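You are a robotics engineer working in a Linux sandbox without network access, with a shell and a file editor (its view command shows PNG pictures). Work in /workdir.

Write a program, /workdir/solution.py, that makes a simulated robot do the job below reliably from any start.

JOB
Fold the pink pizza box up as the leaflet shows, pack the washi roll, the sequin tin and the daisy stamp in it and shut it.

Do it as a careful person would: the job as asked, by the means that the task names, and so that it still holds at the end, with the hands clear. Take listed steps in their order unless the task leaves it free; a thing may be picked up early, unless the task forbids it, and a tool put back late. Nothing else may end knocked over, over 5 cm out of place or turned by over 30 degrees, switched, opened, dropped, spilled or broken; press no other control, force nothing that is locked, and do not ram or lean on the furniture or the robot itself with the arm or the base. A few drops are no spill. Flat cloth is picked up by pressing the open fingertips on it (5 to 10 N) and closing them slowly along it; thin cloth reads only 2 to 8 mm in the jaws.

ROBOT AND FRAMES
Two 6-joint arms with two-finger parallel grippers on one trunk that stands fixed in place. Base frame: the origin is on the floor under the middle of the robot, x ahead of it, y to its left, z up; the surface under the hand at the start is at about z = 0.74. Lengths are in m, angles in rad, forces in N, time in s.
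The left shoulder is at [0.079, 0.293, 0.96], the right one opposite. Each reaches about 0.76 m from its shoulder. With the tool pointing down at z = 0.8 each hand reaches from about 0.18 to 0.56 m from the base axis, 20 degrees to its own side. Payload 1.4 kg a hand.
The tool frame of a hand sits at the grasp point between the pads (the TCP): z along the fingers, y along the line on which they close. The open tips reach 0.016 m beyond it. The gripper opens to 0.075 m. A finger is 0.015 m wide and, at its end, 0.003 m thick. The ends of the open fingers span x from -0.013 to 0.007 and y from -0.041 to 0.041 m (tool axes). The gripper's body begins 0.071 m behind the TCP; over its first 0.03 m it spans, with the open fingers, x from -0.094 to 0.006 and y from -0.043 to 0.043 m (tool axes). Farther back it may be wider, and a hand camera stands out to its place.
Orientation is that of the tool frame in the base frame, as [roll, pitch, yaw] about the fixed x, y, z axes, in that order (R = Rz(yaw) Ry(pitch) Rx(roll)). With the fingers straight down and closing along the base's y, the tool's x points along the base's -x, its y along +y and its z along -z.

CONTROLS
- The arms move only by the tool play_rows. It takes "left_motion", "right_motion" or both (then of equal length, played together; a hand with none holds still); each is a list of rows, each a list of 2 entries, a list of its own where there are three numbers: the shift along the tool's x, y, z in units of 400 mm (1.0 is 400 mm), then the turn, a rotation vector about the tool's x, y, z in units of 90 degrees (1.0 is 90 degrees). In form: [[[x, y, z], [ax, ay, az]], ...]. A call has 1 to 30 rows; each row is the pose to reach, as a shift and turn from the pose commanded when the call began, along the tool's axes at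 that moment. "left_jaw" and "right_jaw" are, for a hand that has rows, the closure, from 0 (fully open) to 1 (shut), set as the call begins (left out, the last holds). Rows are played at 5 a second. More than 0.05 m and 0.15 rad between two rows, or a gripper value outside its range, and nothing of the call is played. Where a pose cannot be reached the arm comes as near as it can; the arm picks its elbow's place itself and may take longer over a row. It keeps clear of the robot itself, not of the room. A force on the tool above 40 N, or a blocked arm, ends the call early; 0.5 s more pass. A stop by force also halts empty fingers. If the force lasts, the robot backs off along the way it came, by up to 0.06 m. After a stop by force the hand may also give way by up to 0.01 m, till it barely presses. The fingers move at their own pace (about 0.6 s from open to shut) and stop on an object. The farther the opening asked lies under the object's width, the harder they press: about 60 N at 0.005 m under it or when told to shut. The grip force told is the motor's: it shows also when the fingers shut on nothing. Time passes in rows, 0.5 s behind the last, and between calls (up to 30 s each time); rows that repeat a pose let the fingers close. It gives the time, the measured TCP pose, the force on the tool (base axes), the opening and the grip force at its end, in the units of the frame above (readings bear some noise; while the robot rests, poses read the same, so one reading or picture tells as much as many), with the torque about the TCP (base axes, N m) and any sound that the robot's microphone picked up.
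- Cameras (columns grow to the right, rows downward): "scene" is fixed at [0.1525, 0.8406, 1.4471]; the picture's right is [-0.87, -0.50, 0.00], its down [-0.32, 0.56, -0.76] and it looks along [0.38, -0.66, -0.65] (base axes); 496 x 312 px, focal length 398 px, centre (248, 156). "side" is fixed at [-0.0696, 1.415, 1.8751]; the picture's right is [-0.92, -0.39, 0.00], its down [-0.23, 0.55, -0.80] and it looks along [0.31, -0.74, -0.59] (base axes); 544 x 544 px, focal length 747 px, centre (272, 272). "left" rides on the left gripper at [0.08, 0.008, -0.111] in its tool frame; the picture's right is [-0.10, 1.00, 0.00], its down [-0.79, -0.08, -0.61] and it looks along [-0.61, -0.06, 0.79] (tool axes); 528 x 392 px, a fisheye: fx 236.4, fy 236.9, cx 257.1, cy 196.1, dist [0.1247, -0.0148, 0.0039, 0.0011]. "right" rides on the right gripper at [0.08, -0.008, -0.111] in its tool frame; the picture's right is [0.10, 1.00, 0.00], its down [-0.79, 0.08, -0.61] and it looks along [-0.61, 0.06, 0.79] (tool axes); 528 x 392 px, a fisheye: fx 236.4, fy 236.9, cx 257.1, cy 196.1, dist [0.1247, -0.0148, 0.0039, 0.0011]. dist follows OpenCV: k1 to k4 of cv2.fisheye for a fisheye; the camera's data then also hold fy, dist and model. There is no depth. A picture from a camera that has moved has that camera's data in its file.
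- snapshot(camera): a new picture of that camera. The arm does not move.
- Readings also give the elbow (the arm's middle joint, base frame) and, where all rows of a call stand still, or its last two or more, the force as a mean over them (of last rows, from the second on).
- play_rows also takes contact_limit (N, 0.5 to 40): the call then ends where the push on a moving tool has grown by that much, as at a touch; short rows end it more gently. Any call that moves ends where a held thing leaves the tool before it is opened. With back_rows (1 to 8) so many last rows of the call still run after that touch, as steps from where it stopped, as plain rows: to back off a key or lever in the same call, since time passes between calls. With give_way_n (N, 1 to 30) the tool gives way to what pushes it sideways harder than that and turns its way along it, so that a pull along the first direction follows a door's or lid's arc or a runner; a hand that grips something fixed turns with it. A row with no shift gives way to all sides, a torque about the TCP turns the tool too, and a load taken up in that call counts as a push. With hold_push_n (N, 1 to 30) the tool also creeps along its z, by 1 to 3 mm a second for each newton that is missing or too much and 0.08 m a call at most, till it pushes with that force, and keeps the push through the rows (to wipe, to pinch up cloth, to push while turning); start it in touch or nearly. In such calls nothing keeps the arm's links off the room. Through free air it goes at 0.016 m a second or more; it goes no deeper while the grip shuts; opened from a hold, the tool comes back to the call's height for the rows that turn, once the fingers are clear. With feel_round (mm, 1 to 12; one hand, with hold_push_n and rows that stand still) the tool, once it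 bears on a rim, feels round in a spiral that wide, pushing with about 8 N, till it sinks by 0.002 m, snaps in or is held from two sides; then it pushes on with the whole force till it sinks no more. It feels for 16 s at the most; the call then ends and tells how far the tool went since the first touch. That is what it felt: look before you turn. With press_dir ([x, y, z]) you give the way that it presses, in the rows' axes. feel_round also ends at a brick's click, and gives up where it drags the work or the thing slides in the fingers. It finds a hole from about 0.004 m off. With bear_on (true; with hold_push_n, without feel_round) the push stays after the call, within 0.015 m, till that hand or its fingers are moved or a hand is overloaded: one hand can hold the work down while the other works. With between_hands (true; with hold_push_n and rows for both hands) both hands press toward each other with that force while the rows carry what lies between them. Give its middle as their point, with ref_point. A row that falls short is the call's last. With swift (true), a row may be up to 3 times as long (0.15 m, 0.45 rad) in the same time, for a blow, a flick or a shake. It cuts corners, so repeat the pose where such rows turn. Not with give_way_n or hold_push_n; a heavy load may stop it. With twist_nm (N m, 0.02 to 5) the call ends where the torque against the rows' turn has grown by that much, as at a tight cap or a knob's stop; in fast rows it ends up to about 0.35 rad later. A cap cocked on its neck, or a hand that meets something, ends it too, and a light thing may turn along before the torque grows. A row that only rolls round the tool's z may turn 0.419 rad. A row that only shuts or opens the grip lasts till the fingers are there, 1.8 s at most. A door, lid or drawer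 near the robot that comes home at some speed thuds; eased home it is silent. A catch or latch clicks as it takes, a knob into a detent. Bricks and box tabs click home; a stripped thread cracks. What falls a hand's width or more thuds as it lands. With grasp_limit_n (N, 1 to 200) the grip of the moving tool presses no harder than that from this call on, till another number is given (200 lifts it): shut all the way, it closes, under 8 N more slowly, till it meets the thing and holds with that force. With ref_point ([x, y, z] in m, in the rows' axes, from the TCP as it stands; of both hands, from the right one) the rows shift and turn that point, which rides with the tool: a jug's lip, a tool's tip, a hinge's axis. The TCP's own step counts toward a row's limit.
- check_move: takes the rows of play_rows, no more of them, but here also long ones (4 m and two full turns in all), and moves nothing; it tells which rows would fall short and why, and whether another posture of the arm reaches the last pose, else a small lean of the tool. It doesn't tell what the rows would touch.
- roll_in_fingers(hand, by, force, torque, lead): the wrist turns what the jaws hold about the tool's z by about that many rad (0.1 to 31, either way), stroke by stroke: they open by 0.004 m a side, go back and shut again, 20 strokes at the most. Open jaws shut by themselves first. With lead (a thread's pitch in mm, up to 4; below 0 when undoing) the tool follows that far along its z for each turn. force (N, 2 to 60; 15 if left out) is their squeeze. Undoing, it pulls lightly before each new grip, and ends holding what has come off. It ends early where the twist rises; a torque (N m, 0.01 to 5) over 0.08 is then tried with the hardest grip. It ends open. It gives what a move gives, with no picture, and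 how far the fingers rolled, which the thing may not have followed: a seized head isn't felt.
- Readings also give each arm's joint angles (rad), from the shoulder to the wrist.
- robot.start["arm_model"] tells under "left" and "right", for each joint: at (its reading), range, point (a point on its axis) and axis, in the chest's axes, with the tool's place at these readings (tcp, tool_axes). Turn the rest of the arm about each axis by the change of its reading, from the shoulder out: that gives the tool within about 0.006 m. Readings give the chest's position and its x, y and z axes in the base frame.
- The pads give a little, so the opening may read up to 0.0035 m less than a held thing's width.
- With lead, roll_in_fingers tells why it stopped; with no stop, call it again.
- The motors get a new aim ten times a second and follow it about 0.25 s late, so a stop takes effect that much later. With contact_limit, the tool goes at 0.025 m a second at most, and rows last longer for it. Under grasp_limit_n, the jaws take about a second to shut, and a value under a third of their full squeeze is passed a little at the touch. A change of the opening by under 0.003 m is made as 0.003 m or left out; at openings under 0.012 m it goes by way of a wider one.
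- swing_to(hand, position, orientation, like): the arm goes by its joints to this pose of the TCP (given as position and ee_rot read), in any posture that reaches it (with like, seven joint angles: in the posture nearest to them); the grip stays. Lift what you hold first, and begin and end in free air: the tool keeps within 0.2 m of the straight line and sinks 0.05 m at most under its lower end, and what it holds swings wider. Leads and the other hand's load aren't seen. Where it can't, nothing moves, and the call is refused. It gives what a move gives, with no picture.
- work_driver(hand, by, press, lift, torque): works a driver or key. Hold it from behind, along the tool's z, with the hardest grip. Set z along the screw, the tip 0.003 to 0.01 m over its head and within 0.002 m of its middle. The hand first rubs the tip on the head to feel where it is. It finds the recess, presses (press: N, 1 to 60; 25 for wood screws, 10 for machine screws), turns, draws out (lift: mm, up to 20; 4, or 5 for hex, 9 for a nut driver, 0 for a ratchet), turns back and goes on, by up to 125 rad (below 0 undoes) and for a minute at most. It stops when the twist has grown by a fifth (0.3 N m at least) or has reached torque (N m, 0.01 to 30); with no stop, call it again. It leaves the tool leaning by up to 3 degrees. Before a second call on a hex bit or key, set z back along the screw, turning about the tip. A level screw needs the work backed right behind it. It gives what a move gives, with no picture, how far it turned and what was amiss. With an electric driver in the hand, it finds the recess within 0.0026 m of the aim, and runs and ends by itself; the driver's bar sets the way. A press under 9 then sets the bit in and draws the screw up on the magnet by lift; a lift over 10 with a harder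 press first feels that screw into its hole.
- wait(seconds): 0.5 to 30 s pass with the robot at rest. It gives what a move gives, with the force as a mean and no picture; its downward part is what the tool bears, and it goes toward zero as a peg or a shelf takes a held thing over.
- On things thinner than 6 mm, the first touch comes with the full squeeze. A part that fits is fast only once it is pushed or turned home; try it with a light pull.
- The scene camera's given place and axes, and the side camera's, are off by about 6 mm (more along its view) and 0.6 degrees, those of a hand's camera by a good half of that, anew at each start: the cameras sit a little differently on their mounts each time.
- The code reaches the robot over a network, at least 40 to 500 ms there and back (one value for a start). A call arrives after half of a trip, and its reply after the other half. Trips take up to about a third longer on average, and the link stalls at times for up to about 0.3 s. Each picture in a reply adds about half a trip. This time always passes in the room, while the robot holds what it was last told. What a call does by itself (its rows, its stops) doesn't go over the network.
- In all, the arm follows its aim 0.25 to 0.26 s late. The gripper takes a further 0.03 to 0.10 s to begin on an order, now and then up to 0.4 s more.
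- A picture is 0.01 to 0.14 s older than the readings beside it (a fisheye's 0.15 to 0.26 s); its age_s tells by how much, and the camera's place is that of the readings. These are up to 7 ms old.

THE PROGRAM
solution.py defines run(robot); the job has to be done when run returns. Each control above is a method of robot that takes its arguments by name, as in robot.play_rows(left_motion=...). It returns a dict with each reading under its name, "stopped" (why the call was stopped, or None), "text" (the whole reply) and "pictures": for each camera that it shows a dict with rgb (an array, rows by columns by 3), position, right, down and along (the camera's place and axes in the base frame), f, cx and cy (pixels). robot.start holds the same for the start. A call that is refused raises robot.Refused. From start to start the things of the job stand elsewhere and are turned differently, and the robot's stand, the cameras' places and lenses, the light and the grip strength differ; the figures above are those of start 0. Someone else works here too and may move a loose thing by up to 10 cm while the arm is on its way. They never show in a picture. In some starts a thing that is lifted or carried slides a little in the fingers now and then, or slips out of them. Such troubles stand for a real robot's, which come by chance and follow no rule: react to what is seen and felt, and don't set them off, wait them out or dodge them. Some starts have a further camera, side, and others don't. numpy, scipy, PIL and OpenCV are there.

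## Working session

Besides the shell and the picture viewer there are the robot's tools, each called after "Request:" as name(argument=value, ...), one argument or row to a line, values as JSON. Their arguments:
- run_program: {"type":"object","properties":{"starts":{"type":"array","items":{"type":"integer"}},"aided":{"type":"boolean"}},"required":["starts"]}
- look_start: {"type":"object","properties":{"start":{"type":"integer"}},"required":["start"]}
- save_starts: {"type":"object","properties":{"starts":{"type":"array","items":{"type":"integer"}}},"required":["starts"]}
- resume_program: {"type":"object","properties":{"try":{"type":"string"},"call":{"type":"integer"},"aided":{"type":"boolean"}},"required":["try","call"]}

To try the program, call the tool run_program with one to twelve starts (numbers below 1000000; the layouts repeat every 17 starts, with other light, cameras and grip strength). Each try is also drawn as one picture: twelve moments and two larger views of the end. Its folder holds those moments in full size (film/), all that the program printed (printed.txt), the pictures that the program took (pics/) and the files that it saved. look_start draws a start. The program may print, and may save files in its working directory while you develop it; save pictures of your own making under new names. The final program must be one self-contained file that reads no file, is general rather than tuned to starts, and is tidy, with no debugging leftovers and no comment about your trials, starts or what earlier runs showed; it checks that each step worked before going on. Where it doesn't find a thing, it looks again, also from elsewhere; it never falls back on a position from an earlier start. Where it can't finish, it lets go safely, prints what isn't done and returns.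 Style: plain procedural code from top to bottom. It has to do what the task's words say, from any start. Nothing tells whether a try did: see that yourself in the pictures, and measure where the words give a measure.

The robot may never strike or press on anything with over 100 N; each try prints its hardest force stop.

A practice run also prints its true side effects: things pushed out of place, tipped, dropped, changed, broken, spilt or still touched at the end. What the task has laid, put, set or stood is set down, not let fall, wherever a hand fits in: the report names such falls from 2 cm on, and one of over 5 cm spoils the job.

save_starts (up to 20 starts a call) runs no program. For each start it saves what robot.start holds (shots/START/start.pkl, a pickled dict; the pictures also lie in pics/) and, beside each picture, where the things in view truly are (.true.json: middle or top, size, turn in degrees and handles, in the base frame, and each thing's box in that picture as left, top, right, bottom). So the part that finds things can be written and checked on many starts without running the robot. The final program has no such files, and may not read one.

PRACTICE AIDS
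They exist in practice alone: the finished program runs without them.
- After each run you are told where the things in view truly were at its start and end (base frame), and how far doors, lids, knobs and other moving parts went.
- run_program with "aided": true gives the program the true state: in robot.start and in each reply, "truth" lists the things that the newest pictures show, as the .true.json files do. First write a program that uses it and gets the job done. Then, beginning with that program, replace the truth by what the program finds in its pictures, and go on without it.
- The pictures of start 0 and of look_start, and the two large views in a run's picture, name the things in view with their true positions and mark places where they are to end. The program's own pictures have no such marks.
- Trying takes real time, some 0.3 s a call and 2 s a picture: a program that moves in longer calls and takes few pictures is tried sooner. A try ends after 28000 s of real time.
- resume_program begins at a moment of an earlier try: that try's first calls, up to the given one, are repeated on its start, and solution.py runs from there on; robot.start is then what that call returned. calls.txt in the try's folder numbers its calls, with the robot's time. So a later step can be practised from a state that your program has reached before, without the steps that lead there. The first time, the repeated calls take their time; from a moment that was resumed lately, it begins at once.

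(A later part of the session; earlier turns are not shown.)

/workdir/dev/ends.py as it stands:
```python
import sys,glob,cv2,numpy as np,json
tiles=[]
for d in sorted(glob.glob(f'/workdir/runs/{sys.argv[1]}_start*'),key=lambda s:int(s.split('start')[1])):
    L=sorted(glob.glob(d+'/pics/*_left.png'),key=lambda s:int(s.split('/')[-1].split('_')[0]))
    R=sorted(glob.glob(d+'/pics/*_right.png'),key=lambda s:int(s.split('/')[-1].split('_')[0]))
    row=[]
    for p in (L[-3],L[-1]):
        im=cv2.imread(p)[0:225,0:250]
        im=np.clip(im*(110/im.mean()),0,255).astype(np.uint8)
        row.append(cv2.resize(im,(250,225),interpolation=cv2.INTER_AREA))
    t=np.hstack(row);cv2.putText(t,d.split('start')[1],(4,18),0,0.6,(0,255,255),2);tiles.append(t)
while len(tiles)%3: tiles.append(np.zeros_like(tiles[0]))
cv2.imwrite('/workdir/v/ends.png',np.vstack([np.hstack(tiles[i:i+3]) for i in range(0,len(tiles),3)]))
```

Request:
resume_program(
  try="104_start83",
  call=290,
  aided=true,
)

```text
start 83: the program ran to its end; ended at 907 s after 40 calls; force stops 0; side effects: none; picture: runs/114_start83/film.png
truly, at the start (base frame, m): pink pizza box middle [0.452, 0.18, 0.741], turned -19.0 degrees; washi roll middle [0.454, -0.085, 0.752], turned -117.0 degrees; pink pizza box inside top [0.453, 0.181, 0.743], turned -19.0 degrees; sequin tin middle [0.507, -0.139, 0.752], turned -105.0 degrees; daisy stamp middle [0.58, -0.155, 0.753], turned -125.0 degrees; pink pizza box left front ear middle [0.326, 0.123, 0.741], turned to -0.0 degrees (shut 90.0, open 0.0); pink pizza box inner wall middle [0.404, 0.04, 0.741], turned to 0.0 degrees (shut 90.0, open 0.0); pink pizza box left side middle [0.357, 0.213, 0.741], turned to -0.0 degrees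 (shut 90.0, open 0.0); pink pizza box wall top middle [0.413, 0.066, 0.741], turned to -0.0 degrees (shut 90.0, open 0.0); goods tray middle [0.512, -0.129, 0.746], turned -117.0 degrees; pink pizza box front wall middle [0.422, 0.092, 0.741], turned to -0.0 degrees (shut 90.0, open 0.0); pink pizza box left back ear middle [0.388, 0.3, 0.741], turned to 0.0 degrees (shut 90.0, open 0.0); pink pizza box right front ear middle [0.516, 0.057, 0.741], turned to -0.0 degrees (shut 90.0, open 0.0); pink pizza box back wall middle [0.483, 0.268, 0.741], turned to -0.0 degrees (shut 90.0, open 0.0); pink pizza box right side middle [0.547, 0.146, 0.741], turned to -0.0 degrees (shut 90.0, open 0.0); pink pizza box left lid wing middle [0.428, 0.383, 0.741], turned to 0.0 degrees (shut 90.0, open 0.0)
truly, at the end (base frame, m): pink pizza box middle [0.339, 0.185, 0.742], turned 4.0 degrees; washi roll middle [0.454, -0.085, 0.752], turned -117.0 degrees; pink pizza box inside top [0.339, 0.187, 0.743], turned 4.0 degrees; sequin tin middle [0.507, -0.139, 0.752], turned -105.0 degrees; daisy stamp middle [0.58, -0.155, 0.753], turned -125.0 degrees; pink pizza box lid middle [0.328, 0.366, 0.742], turned to 0.0 degrees (shut 90.0, open 0.0); pink pizza box right back ear middle [0.385, 0.256, 0.766], turned to 86.3 degrees (shut 90.0, open 0.0); pink pizza box back wall middle [0.333, 0.278, 0.742], turned to -0.0 degrees (shut 90.0, open 0.0); pink pizza box wall top middle [0.343, 0.119, 0.79], turned to 80.2 degrees (shut 90.0, open 0.0); pink pizza box left back ear middle [0.285, 0.249, 0.766], turned to 87.1 degrees (shut 90.0, open 0.0); pink pizza box right lid wing middle [0.417, 0.375, 0.742], turned to 0.3 degrees (shut 90.0, open 0.0); pink pizza box front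 wall middle [0.343, 0.116, 0.766], turned to 89.5 degrees (shut 90.0, open 0.0); pink pizza box right front ear middle [0.391, 0.122, 0.766], turned to 89.6 degrees (shut 90.0, open 0.0); pink pizza box inner wall middle [0.343, 0.123, 0.767], turned to 98.8 degrees (shut 90.0, open 0.0); pink pizza box lid flap middle [0.322, 0.449, 0.742], turned to 0.1 degrees (shut 90.0, open 0.0); pink pizza box left lid wing middle [0.238, 0.363, 0.742], turned to 0.6 degrees (shut 90.0, open 0.0)
truly, parts that move: pink pizza box left front ear turns from 90 (shut) to 0 (open) degrees: -0 at the start, -0 to 105.4 on the way, 89.6 at the end; pink pizza box inner wall turns from 90 (shut) to 0 (open) degrees: 0 at the start, 0 to 107.6 on the way, 98.8 at the end; pink pizza box left side turns from 90 (shut) to 0 (open) degrees: -0 at the start, -0 to 90 on the way, 88.7 at the end; pink pizza box wall top turns from 90 (shut) to 0 (open) degrees: -0 at the start, -0 to 97.4 on the way, 80.2 at the end; pink pizza box front wall turns from 90 (shut) to 0 (open) degrees: -0 at the start, -0 to 92.3 on the way, 89.5 at the end; pink pizza box left back ear turns from 90 (shut) to 0 (open) degrees: 0 at the start, 0 to 87.3 on the way, 87.1 at the end; pink pizza box right front ear turns from 90 (shut) to 0 (open) degrees: -0 at the start, -0 to 110.9 on the way, 89.6 at the end; pink pizza box back wall turns from 90 (shut) to 0 (open) degrees: -0 at the start, -0.9 to 1.1 on the way, -0 at the end
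[5 815s] start Rfe=88 Lbe=87 Rbe=86 fw=50 top=1 in=1 box 338,168,4 est+11-1-0
[11 835s] roll Lfe=89 Rfe=89 fw=86 top=2 in=2 box 338,168,4 tilt 1 est+11-5-0 |r at -0,-94,79.1 err -0.1,-2.3,-1.1 F [-4 -4  0]
[12 837s] roll Lfe=100 Rfe=111 fw=92 top=19 in=12 box 338,168,4 est+11-5-0 |r at -0,-72,73.6 err -0.1,0.5,-4.0 F [-4 -7  2]
[13 840s] roll Lfe=103 Rfe=111 fw=92 top=53 in=12 box 338,168,4 est+11-5-0 |r at 1,-57,60.8 err 0.5,0.3,-5.0 F [-2 -6  4]
[14 843s] roll Lfe=105 Rfe=107 fw=92 top=60 in=21 box 338,168,4 est+11-5-0 |r at 1,-55,56.5 err 0.6,-2.3,0.2 F [-3 -5  8]
[15 846s] roll Lfe=105 Rfe=106 fw=92 top=61 in=30 box 338,168,4 est+11-5-0 |r at 1,-54,53.9 err 0.6,-3.1,9.0 F [-4 -5 10]
[16 848s] roll Lfe=105 Rfe=105 fw=91 top=58 in=40 box 338,168,4 est+11-5-0 |r at 2,-56,52.2 err 2.3,3.7,27.2 F [-4 -3 14]
[17 851s] roll Lfe=89 Rfe=89 fw=87 top=50 in=28 box 338,168,4 est+11-5-0 |r at -0,-61,58.6 err -0.2,-3.7,-7.2 F [3 5 1]
[18 854s] roll Lfe=89 Rfe=89 fw=84 top=66 in=41 box 338,168,4 est+11-5-0 |r at 0,-61,48.4 err 0.1,-8.8,-7.8 F [-3 -3  5]
[19 857s] roll Lfe=89 Rfe=89 fw=87 top=88 in=49 box 338,168,4 est+11-5-0 |r at 1,-66,34.3 err 1.1,-14.4,-10.6 F [-2 -2  4]
[20 859s] roll Lfe=90 Rfe=90 fw=89 top=97 in=62 box 338,168,4 est+11-5-0 |r at 1,-71,23.0 err 0.9,-11.4,-2.1 F [-4 -2  5]
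[21 861s] go Lfe=90 Rfe=90 fw=88 top=93 in=49 box 338,168,4 est+11-5-0 |r at 2,-55,25.0 err 1.5,0.9,4.0 F [-4 -6  3]
[28 878s] bear Lfe=90 Rfe=90 fw=90 top=78 in=102 box 339,185,4 tilt 1 est+10-22-0 |r at 5,-47,27.4 err 4.7,8.4,6.4 F [-1  0 16]
   [29] ['heard: click, click']
[29 879s] bear Lfe=90 Rfe=90 fw=90 top=81 in=100 box 339,185,4 est+10-22-0 |r at 5,-47,26.8 err 5.1,8.3,5.8 F [ 1  2 20]
[30 881s] bear Lfe=90 Rfe=90 fw=90 top=81 in=100 box 339,185,4 est+10-22-0 |r at 4,-48,24.1 err 3.7,7.5,3.1 F [4 5 4]
OK
[39 906s] end Rfe=90 Lbe=87 Rbe=86 fw=90 top=80 in=99 box 339,185,4 est+10+0-1
```

```bash
cd /workdir && ls && ls src dev old | head -100 && diff -r src old/src_104
```

```text
dev
geo0.py
kin.py
old
pics
runs
shots
solution.py
src
start0
v
dev:
__pycache__
arm.py
bare.py
blank.npy
body.py
build.py
cal1.pkl
cal1.py
cal2.py
cal3.py
cam.py
core.py
cover.py
crops.py
daisy.py
daisy0.pkl
daisy1.pkl
daisyrep.py
dbg1.py
eargap.py
ears.py
ends.py
false.py
fitmeet.py
fitmeet2.py
fr1.py
fr2.py
full.py
ge0.pkl
ge1.pkl
goods.pkl
goodsdata.py
goodseval.py
goodsview.py
grip1.py
gripcheck.py
harness.py
last.py
lg.py
lib.py
margins.py
meet.py
meetdata.pkl
meets.py
mkmargins.py
mkpairs.py
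model.py
mont.py
moved.py
ord.py
outline.py
pairs.pkl
pairs_info.pkl
pairs_info0.pkl
plan_all.py
probe_meet.py
reach.py
refit.py
relook.py
remark.py
rollstat.py
rolltest.py
rt.sh
t1.py
t2.py
t3.py
tabstat.py
tips0.py
tmpl.npy
tmpl.py
top1.py
tr.py
use.py

old:
solution_090.py
solution_099.py
solution_104.py
src_069
src_079
src_093
src_096
src_098
src_100
src_104

src:
10_arm.py
20_state.py
30_move.py
40_box.py
50_see.py
60_hand.py
62_look.py
65_drag.py
70_fold.py
75_goods.py
80_steps.py
90_run.py
diff -r src/80_steps.py old/src_104/80_steps.py
138,140c138
<     """With the right hand, push the inner wall over into the box.
< 
<     It gets past the ears only while the front wall stands upright and doesn't bear on them."""
---
>     """With the right hand, push the inner wall over into the box."""
149,155d146
<     def roll(marks, pull=0):
<         """Go through some marks with a further pull outward, and tell how far from the last the hand has stopped."""
<         for a, b in zip(marks, marks[1:]):
<             rows = np.linspace(a, b, 9)[1:]
<             follow(rig, {"right": [rolling(*row[:3]) for row in rows]}, {"right": rows[:, 3:] @ [inward, -Z] - pull * inward})
<         return tip_pose(rig, "right")[:3, 3] - rig.aim["right"][:3, 3]
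< 
157,158c148,149
<     rising = [(50, 0, 35, 0, 0), (90, 0, 30, 0.5, 0), (90, 30, 25, 3.2, 2.8), (90, 60, 20, 2, 5)]
<     falling = [(90, 80, 12, -1.5, 6), (90, 100, 6, -3.5, 5.5), (90, 135, 0, -4, 4)]
---
>     marks = [(50, 0, 35, 0, 0), (90, 0, 30, 0.5, 0), (90, 30, 25, 3.2, 2.8), (90, 60, 20, 2, 5),
>              (90, 80, 12, -1.5, 6), (90, 100, 6, -3.5, 5.5), (90, 135, 0, -4, 4)]
161,170c152,157
<         rising = [(crease(rig, "front wall"), rolled, 35, 0, 0), (90, rolled, 8, 3.5, 2)]
<         falling = [(90, rolled + 8, 4, 1, 6), (90, 135, 0, -3, 5)]
<     travel(rig, 0.1, jaws={"right": jaw_for(gap)}, right=shifted(rolling(*rising[0][:3]), -0.03 * inward))
<     go(rig, "right", rolling(*rising[0][:3]), step=0.008)
<     pull = np.clip(-350 * (roll(rising) @ inward + 0.003), -1, 3)
<     for change in (0, 2, -2):
<         if roll([rising[-1], *falling], pull + change)[2] < 0.008:
<             return
<         roll([falling[-1], (*rising[-1][:3], 0, 3)], pull)
<     raise Trouble("the inner wall caught on the ears")
---
>         marks = [(crease(rig, "front wall"), rolled, 35, 0, 0), (90, rolled, 8, 3.5, 2), (90, rolled + 8, 4, 1, 6), (90, 135, 0, -3, 5)]
>     travel(rig, 0.1, jaws={"right": jaw_for(gap)}, right=shifted(rolling(*marks[0][:3]), -0.03 * inward))
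>     go(rig, "right", rolling(*marks[0][:3]), step=0.008)
>     for a, b in zip(marks, marks[1:]):
>         rows = np.linspace(a, b, 9)[1:]
>         follow(rig, {"right": [rolling(*row[:3]) for row in rows]}, {"right": rows[:, 3:] @ [inward, -Z]})
```

```bash
cd /workdir && cat src/80_steps.py
```

```text
# ---------------------------------------------------------------- the leaflet's steps
# Each step is one attempt, and tells whether it worked. Folded card springs back, so each crease
# is bent past its place and held there. The places (x, y, yaw) are where the hands can do a step.

SIDES_PLACE = (0.35, 0.21, -90)
FRONT_EARS_WAY = [(0.35, 0.3, -100), (0.41, 0.375, -154)]
BACK_EARS_WAY = [(0.35, 0.34, -120), (0.35, 0.33, -60), (0.37, 0.33, -10)]
ROLL_PLACE = (0.354, 0.164, 3)
BACK_WALL_PLACE = (0.465, 0.172, 31)
PACK_PLACE = (0.345, 0.15, 12)
LID_PLACE = (0.42, 0.17, 8)
PALM_GAP = 0.064
FRONT_CORNER = ["front wall", "wall top", "inner wall", "left side", "right side", "left front ear", "right front ear"]
FRONT_GRIP = grip_on("front wall", (10, -97), (np.sin(35 * DEG), np.cos(35 * DEG)), 1, 3.3)


def look_down(rig, *creases, moved=0.004):
    look_from(rig, 0.1, creases, moved, left=(0.33, 0.36, 0.87), right=(0.33, 0.03, 0.87))


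def lies_at(rig, place, within=0.012):
    return np.linalg.norm(way_to(rig, place) * (1, 1, 0.15)) < within


def carry(rig, way):
    """Slide the box by its left side along a way of places, unless it already lies at the last."""
    if not lies_at(rig, way[-1]):
        nearest = np.argmin([abs(way_to(rig, place)[2]) for place in way])
        take_by_side(rig, *way[nearest:])
        let_go(rig, "left")
        look_down(rig, moved=0.005)


def raise_side(rig, side, angle, slant=0):
    """With the same side's hand, get under a flat side, pinch it and take it to an angle."""
    hand, sign = side.split()[0], (-1 if "left" in side else 1)
    grip = side_grip(hand, side, [bent(rig, {side: 35}), bent(rig, {side: angle})], slant)
    get_under(rig, hand, on_box(rig, sign * 124.8, 0, 0), -sign * box_pose(rig.x)[:3, 0])
    rig.x = bent(rig, {side: 35})
    go(rig, hand, gripping(rig.x, grip), swing=0.05, step=0.004, push=NO_PUSH)
    return grip


def set_side(rig, side, grip):
    """With the left hand pinching a side, bend it far in, let it come back upright and see that it stays."""
    bend(rig, {"left": grip}, {side: 143}, push=-3 * Z)
    pause(rig, 10)
    bend(rig, {"left": grip}, {side: 84})
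    let_go(rig, "left")
    look_down(rig, side, moved=0.01)
    return crease(rig, side) > 74


def fold_left_side(rig):
    slide_to(rig, SIDES_PLACE)
    if crease(rig, "left side") < 30:
        hold_down(rig, "right", (95, 0), 22)
        grip = raise_side(rig, "left side", 143)
        lift_off(rig, "right")
        travel(rig, right=parked("right"))
        shut_on_card(rig, "left")
    else:
        grip = side_grip("left", "left side", [rig.x, bent(rig, {"left side": 143})])
        pinch(rig, "left", grip)
    return set_side(rig, "left side", grip)


def fold_right_side(rig):
    if crease(rig, "right side") < 35:
        take_by_side(rig, SIDES_PLACE)
        travel(rig, jaws={"right": 0}, right=easy_pose("right", on_box(rig, 130, 0, 90), 30))
        bear(rig, left=-22 * Z)
        look(rig, "right", moved=0.005)
        grip = raise_side(rig, "right side", 85, 12)
        let_go(rig, "left")
        travel(rig, left=parked("left"))
        shut_on_card(rig, "right")
        bend(rig, {"right": grip}, {"right side": reach_of(rig, "right", grip, "right side", 100)}, push=-3 * Z)
        pause(rig, 6)
        bend(rig, {"right": grip}, {"right side": crease(rig, "right side") * SET_SHARE})
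        let_go(rig, "right")
        look_down(rig, "right side", moved=0.01)
    travel(rig, right=parked("right"))
    grip = side_grip("left", "right side", [rig.x, bent(rig, {"right side": 143})], 22)
    pinch(rig, "left", grip)
    return set_side(rig, "right side", grip)


def fold_ear(rig, ear, way, held):
    """The left hand leans away from the ear's crease, so that the side wall doesn't stop its finger."""
    carry(rig, way)
    across, along = (-1 if "left" in ear else 1), (-1 if "front" in ear else 1)
    grip = grip_on(ear, (across * 110, along * 107), (-across, -along * np.tan(12 * DEG)), -1)
    hold_down(rig, "right", held, 4, -along * 12)
    rig.x = bent(rig, {ear: max(crease(rig, ear), 10)})
    angle = reach_of(rig, "left", grip, ear, 148)
    pinch(rig, "left", grip)
    bend(rig, {"left": grip}, {ear: angle})
    pause(rig, 8)
    lag = np.linalg.norm(tip_pose(rig, "left")[:3, 3] - rig.aim["left"][:3, 3])
    bend(rig, {"left": grip}, {ear: angle * SET_SHARE})
    let_go(rig, "left")
    lift_off(rig, "right")
    look_down(rig, ear)
    if crease(rig, ear) < 55:
        return False
    forget(rig, ear, DEG, angle * SET_SHARE * DEG)
    return angle > 142 and lag < 0.012


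def raise_front_wall(rig):
    carry(rig, BACK_EARS_WAY)
    inward = box_pose(rig.x)[:3, 1]
    hold_down(rig, "left", (0, 20), 20, 10)
    if crease(rig, "front wall") < 12:
        get_under(rig, "right", on_box(rig, 0, -169.3, 0), inward)
        rig.x = bent(rig, {"front wall": 8})
    else:
        travel(rig, jaws={"right": jaw_for(0.03)}, right=shovel("right", on_box(rig, 0, -185, 12), inward, 50, 0.03))
    go(rig, "right", shovel("right", on_box(rig, 0, -155, 12), inward, 50, 0.03), step=0.004, swing=0.06, push=NO_PUSH)
    for angle, leans, force in ((40, (50, 50), 2.2), (70, (50, 45), 2.2), (92, (45, 45), 3)):
        sweep(rig, "right", "inner wall", [(0, -152)], {"front wall": angle}, inward, leans, force)
    pause(rig, 8)
    sweep(rig, "right", "inner wall", [(0, -152)], {"front wall": 48}, inward, (45, 50), 0)
    go(rig, "right", shifted(rig.aim["right"], -0.04 * inward))
    lift_off(rig, "left", 0.12)
    rig.x = bent(rig, {"front wall": 52})
    look_from(rig, creases=["front wall"], left=(0.33, 0.42, 0.89), right=(0.33, 0.0, 0.89))
    return crease(rig, "front wall") > 35


def eased(hand, tip):
    """The pose tipped about the line of the jaws, to the side that spares the joints."""
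    return max([tip @ pose(rot=turn(Y, side * 20 * DEG)) for side in (1, -1)], key=lambda m: joint_room(hand, m))


def roll_over(rig):
    """With the right hand, push the inner wall over into the box.

    It gets past the ears only while the front wall stands upright and doesn't bear on them."""
    inward, gap = box_pose(rig.x)[:3, 1], 0.046
    hold_down(rig, "left", (0, 105), 15, 10)

    def rolling(wall, rolled, lean):
        top = min(0.65 * rolled, 95)
        x = bent(rig, {"front wall": wall, "wall top": top, "inner wall": rolled - top})
        return eased("right", shovel("right", outer_face(x, "inner wall", (0, -160))[0], inward, lean, -gap - 0.002))

    def roll(marks, pull=0):
        """Go through some marks with a further pull outward, and tell how far from the last the hand has stopped."""
        for a, b in zip(marks, marks[1:]):
            rows = np.linspace(a, b, 9)[1:]
            follow(rig, {"right": [rolling(*row[:3]) for row in rows]}, {"right": rows[:, 3:] @ [inward, -Z] - pull * inward})
        return tip_pose(rig, "right")[:3, 3] - rig.aim["right"][:3, 3]

    # The front wall's angle, how far the inner wall is rolled, the hand's lean, its push inward and down.
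    rising = [(50, 0, 35, 0, 0), (90, 0, 30, 0.5, 0), (90, 30, 25, 3.2, 2.8), (90, 60, 20, 2, 5)]
    falling = [(90, 80, 12, -1.5, 6), (90, 100, 6, -3.5, 5.5), (90, 135, 0, -4, 4)]
    rolled = crease(rig, "wall top") + crease(rig, "inner wall")
    if rolled > 70:
        rising = [(crease(rig, "front wall"), rolled, 35, 0, 0), (90, rolled, 8, 3.5, 2)]
        falling = [(90, rolled + 8, 4, 1, 6), (90, 135, 0, -3, 5)]
    travel(rig, 0.1, jaws={"right": jaw_for(gap)}, right=shifted(rolling(*rising[0][:3]), -0.03 * inward))
    go(rig, "right", rolling(*rising[0][:3]), step=0.008)
    pull = np.clip(-350 * (roll(rising) @ inward + 0.003), -1, 3)
    for change in (0, 2, -2):
        if roll([rising[-1], *falling], pull + change)[2] < 0.008:
            return
        roll([falling[-1], (*rising[-1][:3], 0, 3)], pull)
    raise Trouble("the inner wall caught on the ears")


def seat_tabs(rig, astride):
    """Squeeze the inner wall to the front wall and, with a light grip, press it down till its tabs click."""
    clicks = rig.clicks
    for _ in range(4):
        set_jaw(rig, "right", 0, 15)
        set_jaw(rig, "right", 0, 3, 12)
        set_jaw(rig, "right", 0, 3, 12 * 15 / np.clip(rig.reply["right_gripper_force"], 9, 15))
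        gap = rig.reply["right_finger_gap"]
        for push in (14, 17, 20) if 0.005 < gap < 0.012 else ():
            if rig.clicks == clicks and tip_pose(rig, "right")[2, 3] > TABLE + 0.013:
                bear(rig, right=-push * Z)
        bear(rig, right=NO_PUSH)
        if rig.clicks > clicks:
            break
        go(rig, "right", shifted(astride, 0.008 * Z), astride, jaw=jaw_for(gap + 0.004), step=0.004)
    set_jaw(rig, "right", 0.04)
    lift_off(rig, "right", 0.1)


def press_home(rig):
    """With both open fingertips of the left hand, press on the wall's top till the tabs are home."""
    on_top = hand_pose("left", on_box(rig, 0, -64.5, 51), -Z, box_pose(rig.x)[:3, 0])
    travel(rig, right=parked("right"))
    travel(rig, 0.1, {"left": 0}, left=shifted(on_top, 0.012 * Z))
    go(rig, "left", on_top, step=0.003)
    bear(rig, left=-8 * Z)
    bear(rig, left=-16 * Z)
    pause(rig, 5)
    lift_off(rig, "left", 0.1)


def roll_inner_wall(rig):
    cameras = {"left": (0.36, 0.34, 0.89), "right": (0.39, -0.02, 0.89)}
    if not lies_at(rig, ROLL_PLACE, 0.025):
        travel(rig, 0.14, right=parked("right"))
        take_by_side(rig, ROLL_PLACE)
        let_go(rig, "left")
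        look_from(rig, moved=0.005, **cameras)
    if crease(rig, "front wall") < 80 or not rig.clicks:
        inward = box_pose(rig.x)[:3, 1]
        astride = eased("right", hand_pose("right", on_box(rig, 0, -55.6, 21), -Z, inward))
        rig.shapes = [dict.fromkeys(FRONT_CORNER, 90), {"front wall": 52, "wall top": 56, "inner wall": 50},
                      {"front wall": 50, "wall top": 0, "inner wall": 0}]
        if crease(rig, "front wall") < 80:
            roll_over(rig)
            go(rig, "right", astride, jaw=jaw_for(0.032), step=0.004, push=NO_PUSH, rest=2)
            lift_off(rig, "left")
            travel(rig, left=easy_pose("left", cameras["left"]))
        else:
            travel(rig, jaws={"right": jaw_for(0.04)}, right=astride)
        seat_tabs(rig, astride)
        rig.x[SLOT["box"][:2]] += 0.008 * inward[:2]
        look_from(rig, creases=["front wall"], moved=0.012, **cameras)
    if crease(rig, "front wall") > 80:
        press_home(rig)
        look_from(rig, creases=["front wall"], **cameras)
    if crease(rig, "front wall") < 80 or not rig.clicks:
        return False
    for hinge in FRONT_CORNER:
        forget(rig, hinge, 0.5 * DEG, 90 * DEG)
    return True


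def hold_front(rig):
    if not holds_front(rig):
        pinch(rig, "right", FRONT_GRIP, 0.14, from_above=True)


def raise_back_wall(rig):
    front = {"right": FRONT_GRIP}
    hold_front(rig)
    bend(rig, front, {}, BACK_WALL_PLACE)
    look_from(rig, 0.1, left=(0.33, 0.4, 0.9))
    inward = -box_pose(rig.x)[:3, 1]
    bend(rig, front, {"floor": 6})
    travel(rig, 0.1, jaws={"left": jaw_for(0.05)}, left=shovel("left", on_box(rig, 0, 300, 9), inward, 50, 0.05))
    go(rig, "left", shovel("left", on_box(rig, 0, 268, 9), inward, 50, 0.05), step=0.006)
    bend(rig, front, {"floor": 0})
    rig.x = bent(rig, {"back wall": 3})
    sweep(rig, "left", "flap", [(0, 270)], {"back wall": 45}, inward, (50, 45), 1, 0.05)
    sweep(rig, "left", "flap", [(0, 270)], {"back wall": 92}, inward, (45, 45), 1, 0.025)
    pause(rig, 6)
    sweep(rig, "left", "flap", [(0, 270)], {"back wall": 45}, inward, (45, 35), 0, 0.025)
    go(rig, "left", backed(rig.aim["left"], 0.03), step=0.01)
    loosen(rig, "lid", 3 * DEG)
    look_from(rig, 0.2, ["back wall"], left=(0.3, 0.36, 0.96))
    return crease(rig, "back wall") > 25


def look_at_lid(rig, *creases):
    travel(rig, 0.25, {"left": 0}, left=easy_pose("left", (0.36, 0.38, 1.0)))
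    loosen(rig, "floor", 0.01)
    loosen(rig, "lid", 2 * DEG)
    look(rig, "left", "right", creases=["back wall", *creases])


def fold_on_lid(rig, grip, first, last, angle, least):
    """Fold a wing or the flap in. The right hand sets the box's place and pitch so that the left can follow."""
    grips = {"left": grip, "right": FRONT_GRIP}
    travel(rig, 0.25, {"left": 0}, left=easy_pose("left", (0.36, 0.38, 1.0)))
    hold_front(rig)
    bend(rig, {"right": FRONT_GRIP}, {"floor": first["floor"]}, first["place"])
    look_at_lid(rig)
    pinch(rig, "left", grip, 0.2)
    bend(rig, grips, {"floor": last["floor"], "back wall": last["back wall"], grip.panel: angle}, last["place"])
    pause(rig, 7)
    if grip.panel == "flap":
        bend(rig, grips, {"back wall": 42, "floor": 0, "flap": angle * SET_SHARE}, (0.43, 0.18, 8))
    else:
        bend(rig, grips, {"back wall": 42, grip.panel: angle * SET_SHARE})
    let_go(rig, "left")
    look_at_lid(rig, grip.panel)
    return crease(rig, grip.panel) > least


def fold_left_wing(rig):
    grip = grip_on("left wing", (-102, 212), (np.sin(33 * DEG), -np.cos(33 * DEG)), 1)
    return fold_on_lid(rig, grip, {"place": (0.479, 0.19, 32), "floor": 35},
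                       {"place": (0.459, 0.19, 32), "floor": 9, "back wall": 34}, 152, 78)


def fold_right_wing(rig):
    grip = grip_on("right wing", (102, 212), (-np.sin(35 * DEG), -np.cos(35 * DEG)), -1)
    return fold_on_lid(rig, grip, {"place": (0.402, 0.178, 61), "floor": 0},
                       {"place": (0.402, 0.178, 61), "floor": 0, "back wall": 54}, 152, 78)


def fold_flap(rig):
    grip = grip_on("flap", (0, 270), (np.sin(37 * DEG), -np.cos(37 * DEG)), -1)
    return fold_on_lid(rig, grip, {"place": (0.45, 0.21, 10), "floor": 10},
                       {"place": (0.45, 0.21, 10), "floor": 15, "back wall": 15}, 112, 45)


def set_box_down(rig, place):
    """Slide the box to a place by its front wall and let go of it."""
    hold_front(rig)
    bend(rig, {"right": FRONT_GRIP}, {"floor": 0}, place)
    let_go(rig, "right", 0)
    forget(rig, "floor", 0.1 * DEG, 0)
    travel(rig, 0.14, {"right": 0}, right=easy_pose("right", (0.36, 0.0, 0.9)))
    look(rig, "left", "right", creases=["back wall"])


def pack(rig, name):
    if not lies_at(rig, PACK_PLACE, 0.025):
        set_box_down(rig, PACK_PLACE)
    look_for(rig, name)
    if room_in_box(rig, name, rig.things[name]) < -0.003:
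        grasp = pick_up(rig, name)
        try:
            travel(rig, right=shifted(choose_slot(rig, name, grasp), 0.083 * Z))
            look(rig, "left", "right", moved=0.002)
            set_down(rig, name, grasp, choose_slot(rig, name, grasp))
        except Trouble as trouble:
            if rig.jaw["right"] == 1 and not isinstance(trouble, Slip):
                set_down(rig, name, grasp, grasp.tip)
            raise
        look_for(rig, name)
    return room_in_box(rig, name, rig.things[name]) > -0.003


def palm(x):
    """The left hand, open, with its far fingertip on the lid and, once the lid is flat enough, its near one by the hinge."""
    at, normal = outer_face(x, "lid", (0, 190))
    lean = np.arctan2(-normal @ box_pose(x)[:3, 1], -normal[2]) / DEG
    return shovel("left", at, -box_pose(x)[:3, 1], min(lean, 50), -PALM_GAP)


def swing_lid_over(rig):
    """The right hand holds the front wall down while the left brings the lid over the box."""
    backward = box_pose(rig.x)[:3, 1]
    wall_top = shovel("right", on_box(rig, 0, -62, 51), backward, 48)
    travel(rig, jaws={"right": 1}, right=shifted(wall_top, 0.011 * Z))
    go(rig, "right", wall_top, step=0.003)
    bear(rig, right=-6 * Z)
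    bear(rig, right=3 * backward - 12 * Z)
    rig.x = bent(rig, {"back wall": crease(rig, "back wall") - 8})
    behind = shovel("left", outer_face(rig.x, "lid", (0, 226))[0], -backward, 53)
    travel(rig, 0.2, {"left": 1}, left=shifted(behind, 0.05 * backward))
    go(rig, "left", behind, step=0.008)
    sweep(rig, "left", "lid", [(0, 226), (0, 190)], {"back wall": 90}, -backward, (53, 50), 0.8, 0)
    go(rig, "left", palm(rig.x), jaw=jaw_for(PALM_GAP), rest=2)
    way = states(rig.x, bent(rig, {"lid": 60}))
    pushes = [force * outer_face(x, "lid", (0, 190))[1] for x, force in zip(way, np.linspace(1, 3, len(way)))]
    follow(rig, {"left": [palm(x) for x in way]}, {"left": pushes})
    rig.x = way[-1]
    bear(rig, left=-backward - 3.5 * Z)
    bear(rig, right=-5 * Z)
    bear(rig, right=NO_PUSH)
    go(rig, "right", *(shovel("right", on_box(rig, 0, y, z), backward, 48) for y, z in ((-75, 58), (-115, 80))), step=0.012)


def tuck_flap(rig):
    """The right fingertip folds the flap under and leads it past the front wall while the left hand lowers the lid."""
    backward, rest = box_pose(rig.x)[:3, 1], crease(rig, "flap")

    def touching(x, along):
        at, normal = outer_face(x, "flap", (0, 245.8 + along))
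        return shovel("right", at, backward, 42), normal

    first = touching(rig.x, 26)[0]
    go(rig, "right", shifted(first, 0.025 * Z - 0.035 * backward), shifted(first, 0.018 * Z), step=0.012)
    go(rig, "right", first, step=0.004)
    # The lid's and the flap's angle, the fingertip's distance from the flap's crease, its push and the left's push down.
    marks = np.array([(60, rest, 26, 0.5, 3.5), (60, 88, 26, 2.1, 4.5), (60, 104, 28, 2.8, 6), (72, 106, 32, 2.6, 7), (80, 100, 17, 2.6, 7)])
    rows = np.vstack([np.linspace(a, b, 7)[1:] for a, b in zip(marks, marks[1:])])
    paths, pushes = {"left": [], "right": []}, {"left": [], "right": []}
    for lid, flap, along, force, down in rows:
        x = bent(rig, {"lid": lid, "flap": flap})
        tip, normal = touching(x, along)
        paths["left"].append(palm(x))
        paths["right"].append(tip)
        pushes["right"].append(force * normal)
        pushes["left"].append(-backward * max(force * normal @ backward, 1) - down * Z)
    follow(rig, paths, pushes, rest=0)
    rig.x = bent(rig, {"lid": 80, "flap": 95})
    away = shovel("right", on_box(rig, 0, -100, 75), backward, 42)
    follow(rig, {"right": between(rig.aim["right"], away, 0.008), "left": [rig.aim["left"]]}, {"right": NO_PUSH, "left": -2 * backward - 7 * Z})


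def shut_lid(rig):
    if crease(rig, "lid") < 30:
        set_box_down(rig, LID_PLACE)
    if crease(rig, "lid") < 84:
        rig.shapes = [dict.fromkeys(["back wall", "lid", "flap", "left wing", "right wing"], 90)]
        rig.shapes += [{"back wall": wall, "lid": lid, "flap": 60} for wall in (35, 50, 65, 80) for lid in (0, 35, 53, 70)]
        swing_lid_over(rig)
        tuck_flap(rig)
        way = states(rig.x, bent(rig, {"lid": 89.5, "flap": 90}), 2 * DEG)
        follow(rig, {"left": [palm(x) for x in way]})
        pause(rig, 10)
        travel(rig, jaws={"right": 0}, right=easy_pose("right", (0.33, -0.03, 0.87)))
        lift_off(rig, "left", 0.2)
        pause(rig, 5)
        look_from(rig, 0.2, ["lid"], left=(0.33, 0.36, 0.87), right=(0.33, -0.03, 0.87))
    return crease(rig, "lid") > 84
```

```bash
cd /workdir && cat src/70_fold.py; cat dev/rt.sh; cat dev/build.py
```

```text
# ---------------------------------------------------------------- working on panels

JAW_SPAN = 0.075
SET_SHARE = 0.59


def jaw_for(gap):
    return 1 - gap / JAW_SPAN


def states(a, b, step=4 * DEG):
    """The box's states on the way from a (left out) to b."""
    change = np.abs(b - a)
    count = int(max(change[HINGE_SLOTS].max() / step, (change[SLOT["box"]] / (0.01, 0.01, 0.06)).max())) + 1
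    return np.linspace(a, b, count + 1)[1:]


def grip_on(panel, at, pointing, side, depth=0.0):
    """A hand's pose on a panel, in the flat blank's frame (mm); side tells which way round the hand is."""
    z = unit([*pointing, 0])
    axes = np.array([np.cross(side * Z, z), side * Z, z]).T
    return SimpleNamespace(panel=panel, pose=pose(np.array([*at, depth]) * MM, axes))


def gripping(x, grip):
    return placed_panels(x)[grip.panel] @ grip.pose


def backed(tip, distance):
    return tip @ pose((0, 0, -distance))


def bend(rig, grips, angles, place=None, push=None):
    """With hands that pinch its panels, take the box to new crease angles and perhaps to another place."""
    way = states(rig.x, bent(rig, angles, place))
    pushes = None if push is None else {hand: push for hand in grips}
    follow(rig, {hand: [gripping(x, grip) for x in way] for hand, grip in grips.items()}, pushes, rest=2)
    rig.x[SLOT["box"]], rig.x[HINGE_SLOTS] = way[-1][SLOT["box"]], way[-1][HINGE_SLOTS]


def set_jaw(rig, hand, gap, rows=5, force=200):
    follow(rig, {hand: [rig.aim[hand]]}, jaws={hand: jaw_for(gap)}, rest=rows, grasp_limit_n=force)


def shut_on_card(rig, hand):
    set_jaw(rig, hand, 0)
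    if rig.reply[hand + "_finger_gap"] < 0.0008:
        raise Trouble("the card wasn't between the fingers")


def pinch(rig, hand, grip, height=0.09, from_above=False):
    """Come at a panel's edge, along the fingers or from above, and shut them on it."""
    tip = gripping(rig.x, grip)
    travel(rig, height, jaws={hand: jaw_for(0.04)}, **{hand: shifted(tip, 0.04 * Z) if from_above else backed(tip, 0.04)})
    go(rig, hand, tip, step=0.006)
    shut_on_card(rig, hand)


def let_go(rig, hand, back=0.04):
    bear(rig, **{hand: NO_PUSH})
    set_jaw(rig, hand, 0.03, 3)
    go(rig, hand, reachable(hand, backed(rig.aim[hand], back)), step=0.01)


def hold_down(rig, hand, spot, force, lean=0):
    """Press shut fingers on a spot (mm, in the box's frame), the wrist leaning toward the box's back."""
    tip = pressing_pose(hand, on_box(rig, *spot, 2.8))
    tip[:3, :3] = turn(box_pose(rig.x)[:3, 0], -lean * DEG) @ tip[:3, :3]
    travel(rig, jaws={hand: 1}, **{hand: shifted(tip, 0.015 * Z)})
    go(rig, hand, tip, step=0.004)
    bear(rig, **{hand: -force * Z})


def lift_off(rig, hand, height=0.09):
    bear(rig, **{hand: NO_PUSH})
    go(rig, hand, raised(hand, rig.aim[hand], height), step=0.012)


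def shovel(hand, at, inward, lean, gap=0.0):
    """The hand leaning back from a level direction, with its lower fingertip at a place."""
    pointing = inward * np.sin(lean * DEG) - Z * np.cos(lean * DEG)
    upward = inward * np.cos(lean * DEG) + Z * np.sin(lean * DEG)
    return hand_pose(hand, at + upward * gap / 2, pointing, upward)


def felt(rig, hand, point, height):
    """Learn from a touch that a point of the hand is at a known height."""
    arm = read_joints(rig, hand), rig.heading[hand], rig.push[hand]
    slots = np.concatenate([SLOT[hand, name] for name in ARM_ERRORS])
    expected, matrix = slopes(lambda x: apply(true_tip(x, hand, *arm), point)[2:], rig.x, slots)
    loosen(rig, (hand, "drift"), [0, 0, 0.003, 0, 0, 0])
    rig.x, rig.cov = kalman(rig.x, rig.cov, matrix, height - expected, np.array([0.0005 ** -2]))


def get_under(rig, hand, edge, inward):
    """Raise a flat edge by friction with one corner of a fingertip, and swing the other corner under it.

    The other hand, which holds the box down, braces it against the push."""
    gap, other = 0.03, "left" if hand == "right" else "right"
    held = rig.push[other]
    plain = shovel(hand, edge, inward, 20, gap)[:3, :3]
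    along = np.cross(Z, inward)
    corner = np.array([-0.006, -np.sign(plain[:, 1] @ inward) * gap / 2, 0])
    side = np.sign(plain[:, 0] @ along)

    def placed(ahead, up, roll, yaw, lean=0):
        rot = turn(along, -lean * DEG) @ turn(Z, side * yaw * DEG) @ turn(inward, -side * roll * DEG) @ plain
        return pose(edge + (ahead * inward + up * Z) * MM - rot @ corner, rot)

    travel(rig, jaws={hand: jaw_for(gap)}, **{hand: placed(-14, 14, 0, 15)})
    go(rig, hand, placed(-12, 0, 0, 15), step=0.005, push=-4 * Z, rest=2)
    felt(rig, hand, corner, TABLE + 0.001)
    bear(rig, **{other: held - 4 * inward})
    go(rig, hand, placed(0, 0, 0, 15), step=0.003, push=4 * inward - 3 * Z)
    marks = np.array([[0, 0, 0, 0, 15, 0, 4, -3], [3, 0, 0, 0, 15, 0, 7.5, -2], [12, 0, 15, 20, 15, 0, 7.5, 0],
                      [20, 0, 15, 20, -20, 0, 7.5, 0], [27, 5, 15, 20, -20, 30, 3, 0], [29, 10, 15, 20, -20, 30, 2, 0]])
    rows = np.array([np.interp(np.arange(1, 30), marks[:, 0], column) for column in marks.T[1:]]).T
    follow(rig, {hand: [placed(*row[:5]) for row in rows]}, {hand: rows[:, 5:] @ [inward, Z]})
    bear(rig, **{other: held})


def outer_face(x, panel, spot):
    """The place of a spot (mm, in the flat blank's frame) on a panel's outer face, and the way into that face."""
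    frame = placed_panels(x)[panel]
    return apply(frame, (spot[0] * MM, spot[1] * MM, -BOARD / 2)), frame[:3, 2]


def sweep(rig, hand, panel, spots, angles, inward, leans, force, gap=0.035):
    """Push a panel round with the lower fingertip on its outer face, from a first spot and lean to a last."""
    way = states(rig.x, bent(rig, angles))
    path, pushes = [], []
    for k, (x, spot, lean) in enumerate(zip(way, np.linspace(spots[0], spots[-1], len(way)), np.linspace(*leans, len(way)))):
        at, normal = outer_face(x, panel, spot)
        path.append(shovel(hand, at, inward, lean, gap))
        pushes.append(rig.push[hand] + (force * normal - rig.push[hand]) * min((k + 1) / 3, 1))
    follow(rig, {hand: path}, {hand: pushes}, {hand: jaw_for(gap)})
    rig.x[HINGE_SLOTS] = way[-1][HINGE_SLOTS]


def reach_of(rig, hand, grip, hinge, angle):
    """How far toward an angle a hand can turn a panel in one grip."""
    reached = crease(rig, hinge)
    for x in states(rig.x, bent(rig, {hinge: angle})):
        if joint_room(hand, gripping(x, grip)) < 0.05:
            break
        reached = float(x[SLOT[hinge][0]]) / DEG
    return reached


def side_grip(hand, side, marks, slant=0):
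    """A hand's grip on the middle of a side, the way round that suits some states of the box best."""
    sign = -1 if "left" in side else 1
    grips = [grip_on(side, (sign * 108, 0), (-sign, np.tan(slant * DEG)), way) for way in (1, -1)]
    return max(grips, key=lambda grip: min(joint_room(hand, gripping(x, grip)) for x in marks))


def take_by_side(rig, *places):
    """Pinch the left side and slide the box by it through some places."""
    grip = side_grip("left", "left side", [rig.x] + [bent(rig, {}, place) for place in places])
    pinch(rig, "left", grip)
    lifted = SimpleNamespace(panel=grip.panel, pose=backed(grip.pose, 0.002))
    for place in places:
        bend(rig, {"left": lifted}, {}, place)
printf "import sys; sys.path.insert(0,'/workdir/dev')\nfrom rolltest import test\ndef run(robot):\n    test(robot,$1)\n" > /workdir/solution.py
import glob
parts=[open(f).read().strip('\n') for f in sorted(glob.glob('/workdir/src/*.py'))]
open('/workdir/solution.py','w').write('\n\n\n'.join(parts)+'\n')
```

```bash
cd /workdir && cat dev/rolltest.py; cat dev/rollstat.py | head -60; python3 dev/ends.py 104; ls runs | tail -15
```

```text
from full import *
def test(robot,dy,dz=0,src=('105_start83',261),whole=False,cont=False):
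    L=pickle.load(open(f'/workdir/runs/{src[0]}/log.pkl','rb'))
    d=[e for e in L if e['n']==src[1]-1][0]['rig']
    spy=Spy2(robot);rig=SimpleNamespace(robot=spy,**d);spy.rig=rig
    s=robot.snapshot(camera='left') if 0 else None
    rig.reply=robot.wait(seconds=0.5)
    for h in HANDS:
        rig.ordered[h]=read_tcp(rig.reply,h);reorder(rig,h);rig.aim[h]=tip_pose(rig,h);rig.push[h]=NO_PUSH
    look_from(rig,moved=0.005,left=(0.36,0.34,0.89),right=(0.39,-0.02,0.89))
    tell(rig,'start')
    rig.x[SLOT['box'][:2]]+=dy*MM*box_pose(rig.x)[:2,1]
    rig.x[SLOT['right','base'][2]]-=dz*MM
    _f=lib.follow
    def follow(rig,*a,**k):
        try:_f(rig,*a,**k)
        finally:
            st=[f.function for f in inspect.stack()[1:5]]
            if (st[0]=='roll' or st[1]=='roll_inner_wall' and st[0]=='go' or 'seat_tabs' in st[:2] and st[0]=='bear'): tell(rig,st[0][:4],['right'],['fw','top','in','Lfe','Rfe'])
    lib.follow=follow
    lib.TRIES=3 if whole else 1
    try:
        if not whole: lib.press_home=lambda rig:None
        print('OK' if lib.do_step(rig,*lib.STEPS[9]) else 'FAILED');tell(rig,'end')
    finally: finish(rig)
import sys,glob,pickle; sys.path.insert(0,'/workdir/dev')
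from harness import *
for d in sorted(sum([glob.glob(f'/workdir/runs/{a}*') for a in sys.argv[1:]],[])):
    try:L=pickle.load(open(d+'/log.pkl','rb'))
    except Exception: continue
    s='';truth=[]
    for e in L:
        r=e['r'];truth=r.get('truth',truth)
        names=[x[0] for x in e['stack']]
        if ('roll_over' in names or 'roll_inner_wall' in names) and ('bear' in names or 'set_jaw' in names) and 'hold_down' not in names and 'lift_off' not in names and 'take_by_side' not in names and 'let_go' not in names and 'right_position' in r:
            rig=SimpleNamespace(**e['rig']);rig.reply=r;rig.robot=SimpleNamespace(truth=truth)
            h='right' if 'right_motion' in e['kw'] else 'left'
            a=angles(rig)
            s+=f" {h[0]}{-rig.push[h][2]:.0f}N:z{(tip_pose(rig,h)[2,3]-TABLE)*1e3:.0f},t{a.get('top',0):.0f}"+(f",g{r[h+'_gripper_force']:.0f}" if 'set_jaw' in names else '')+('*' if r.get('heard') else '')+('STOP' if r.get('stopped') else '')
    if s: print(d.split('/')[-1],s)
104_start84
104_start85
104_start86
105_start80
105_start82
105_start83
106_start83
107_start83
108_start83
109_start83
110_start83
111_start83
112_start83
113_start83
114_start83
```

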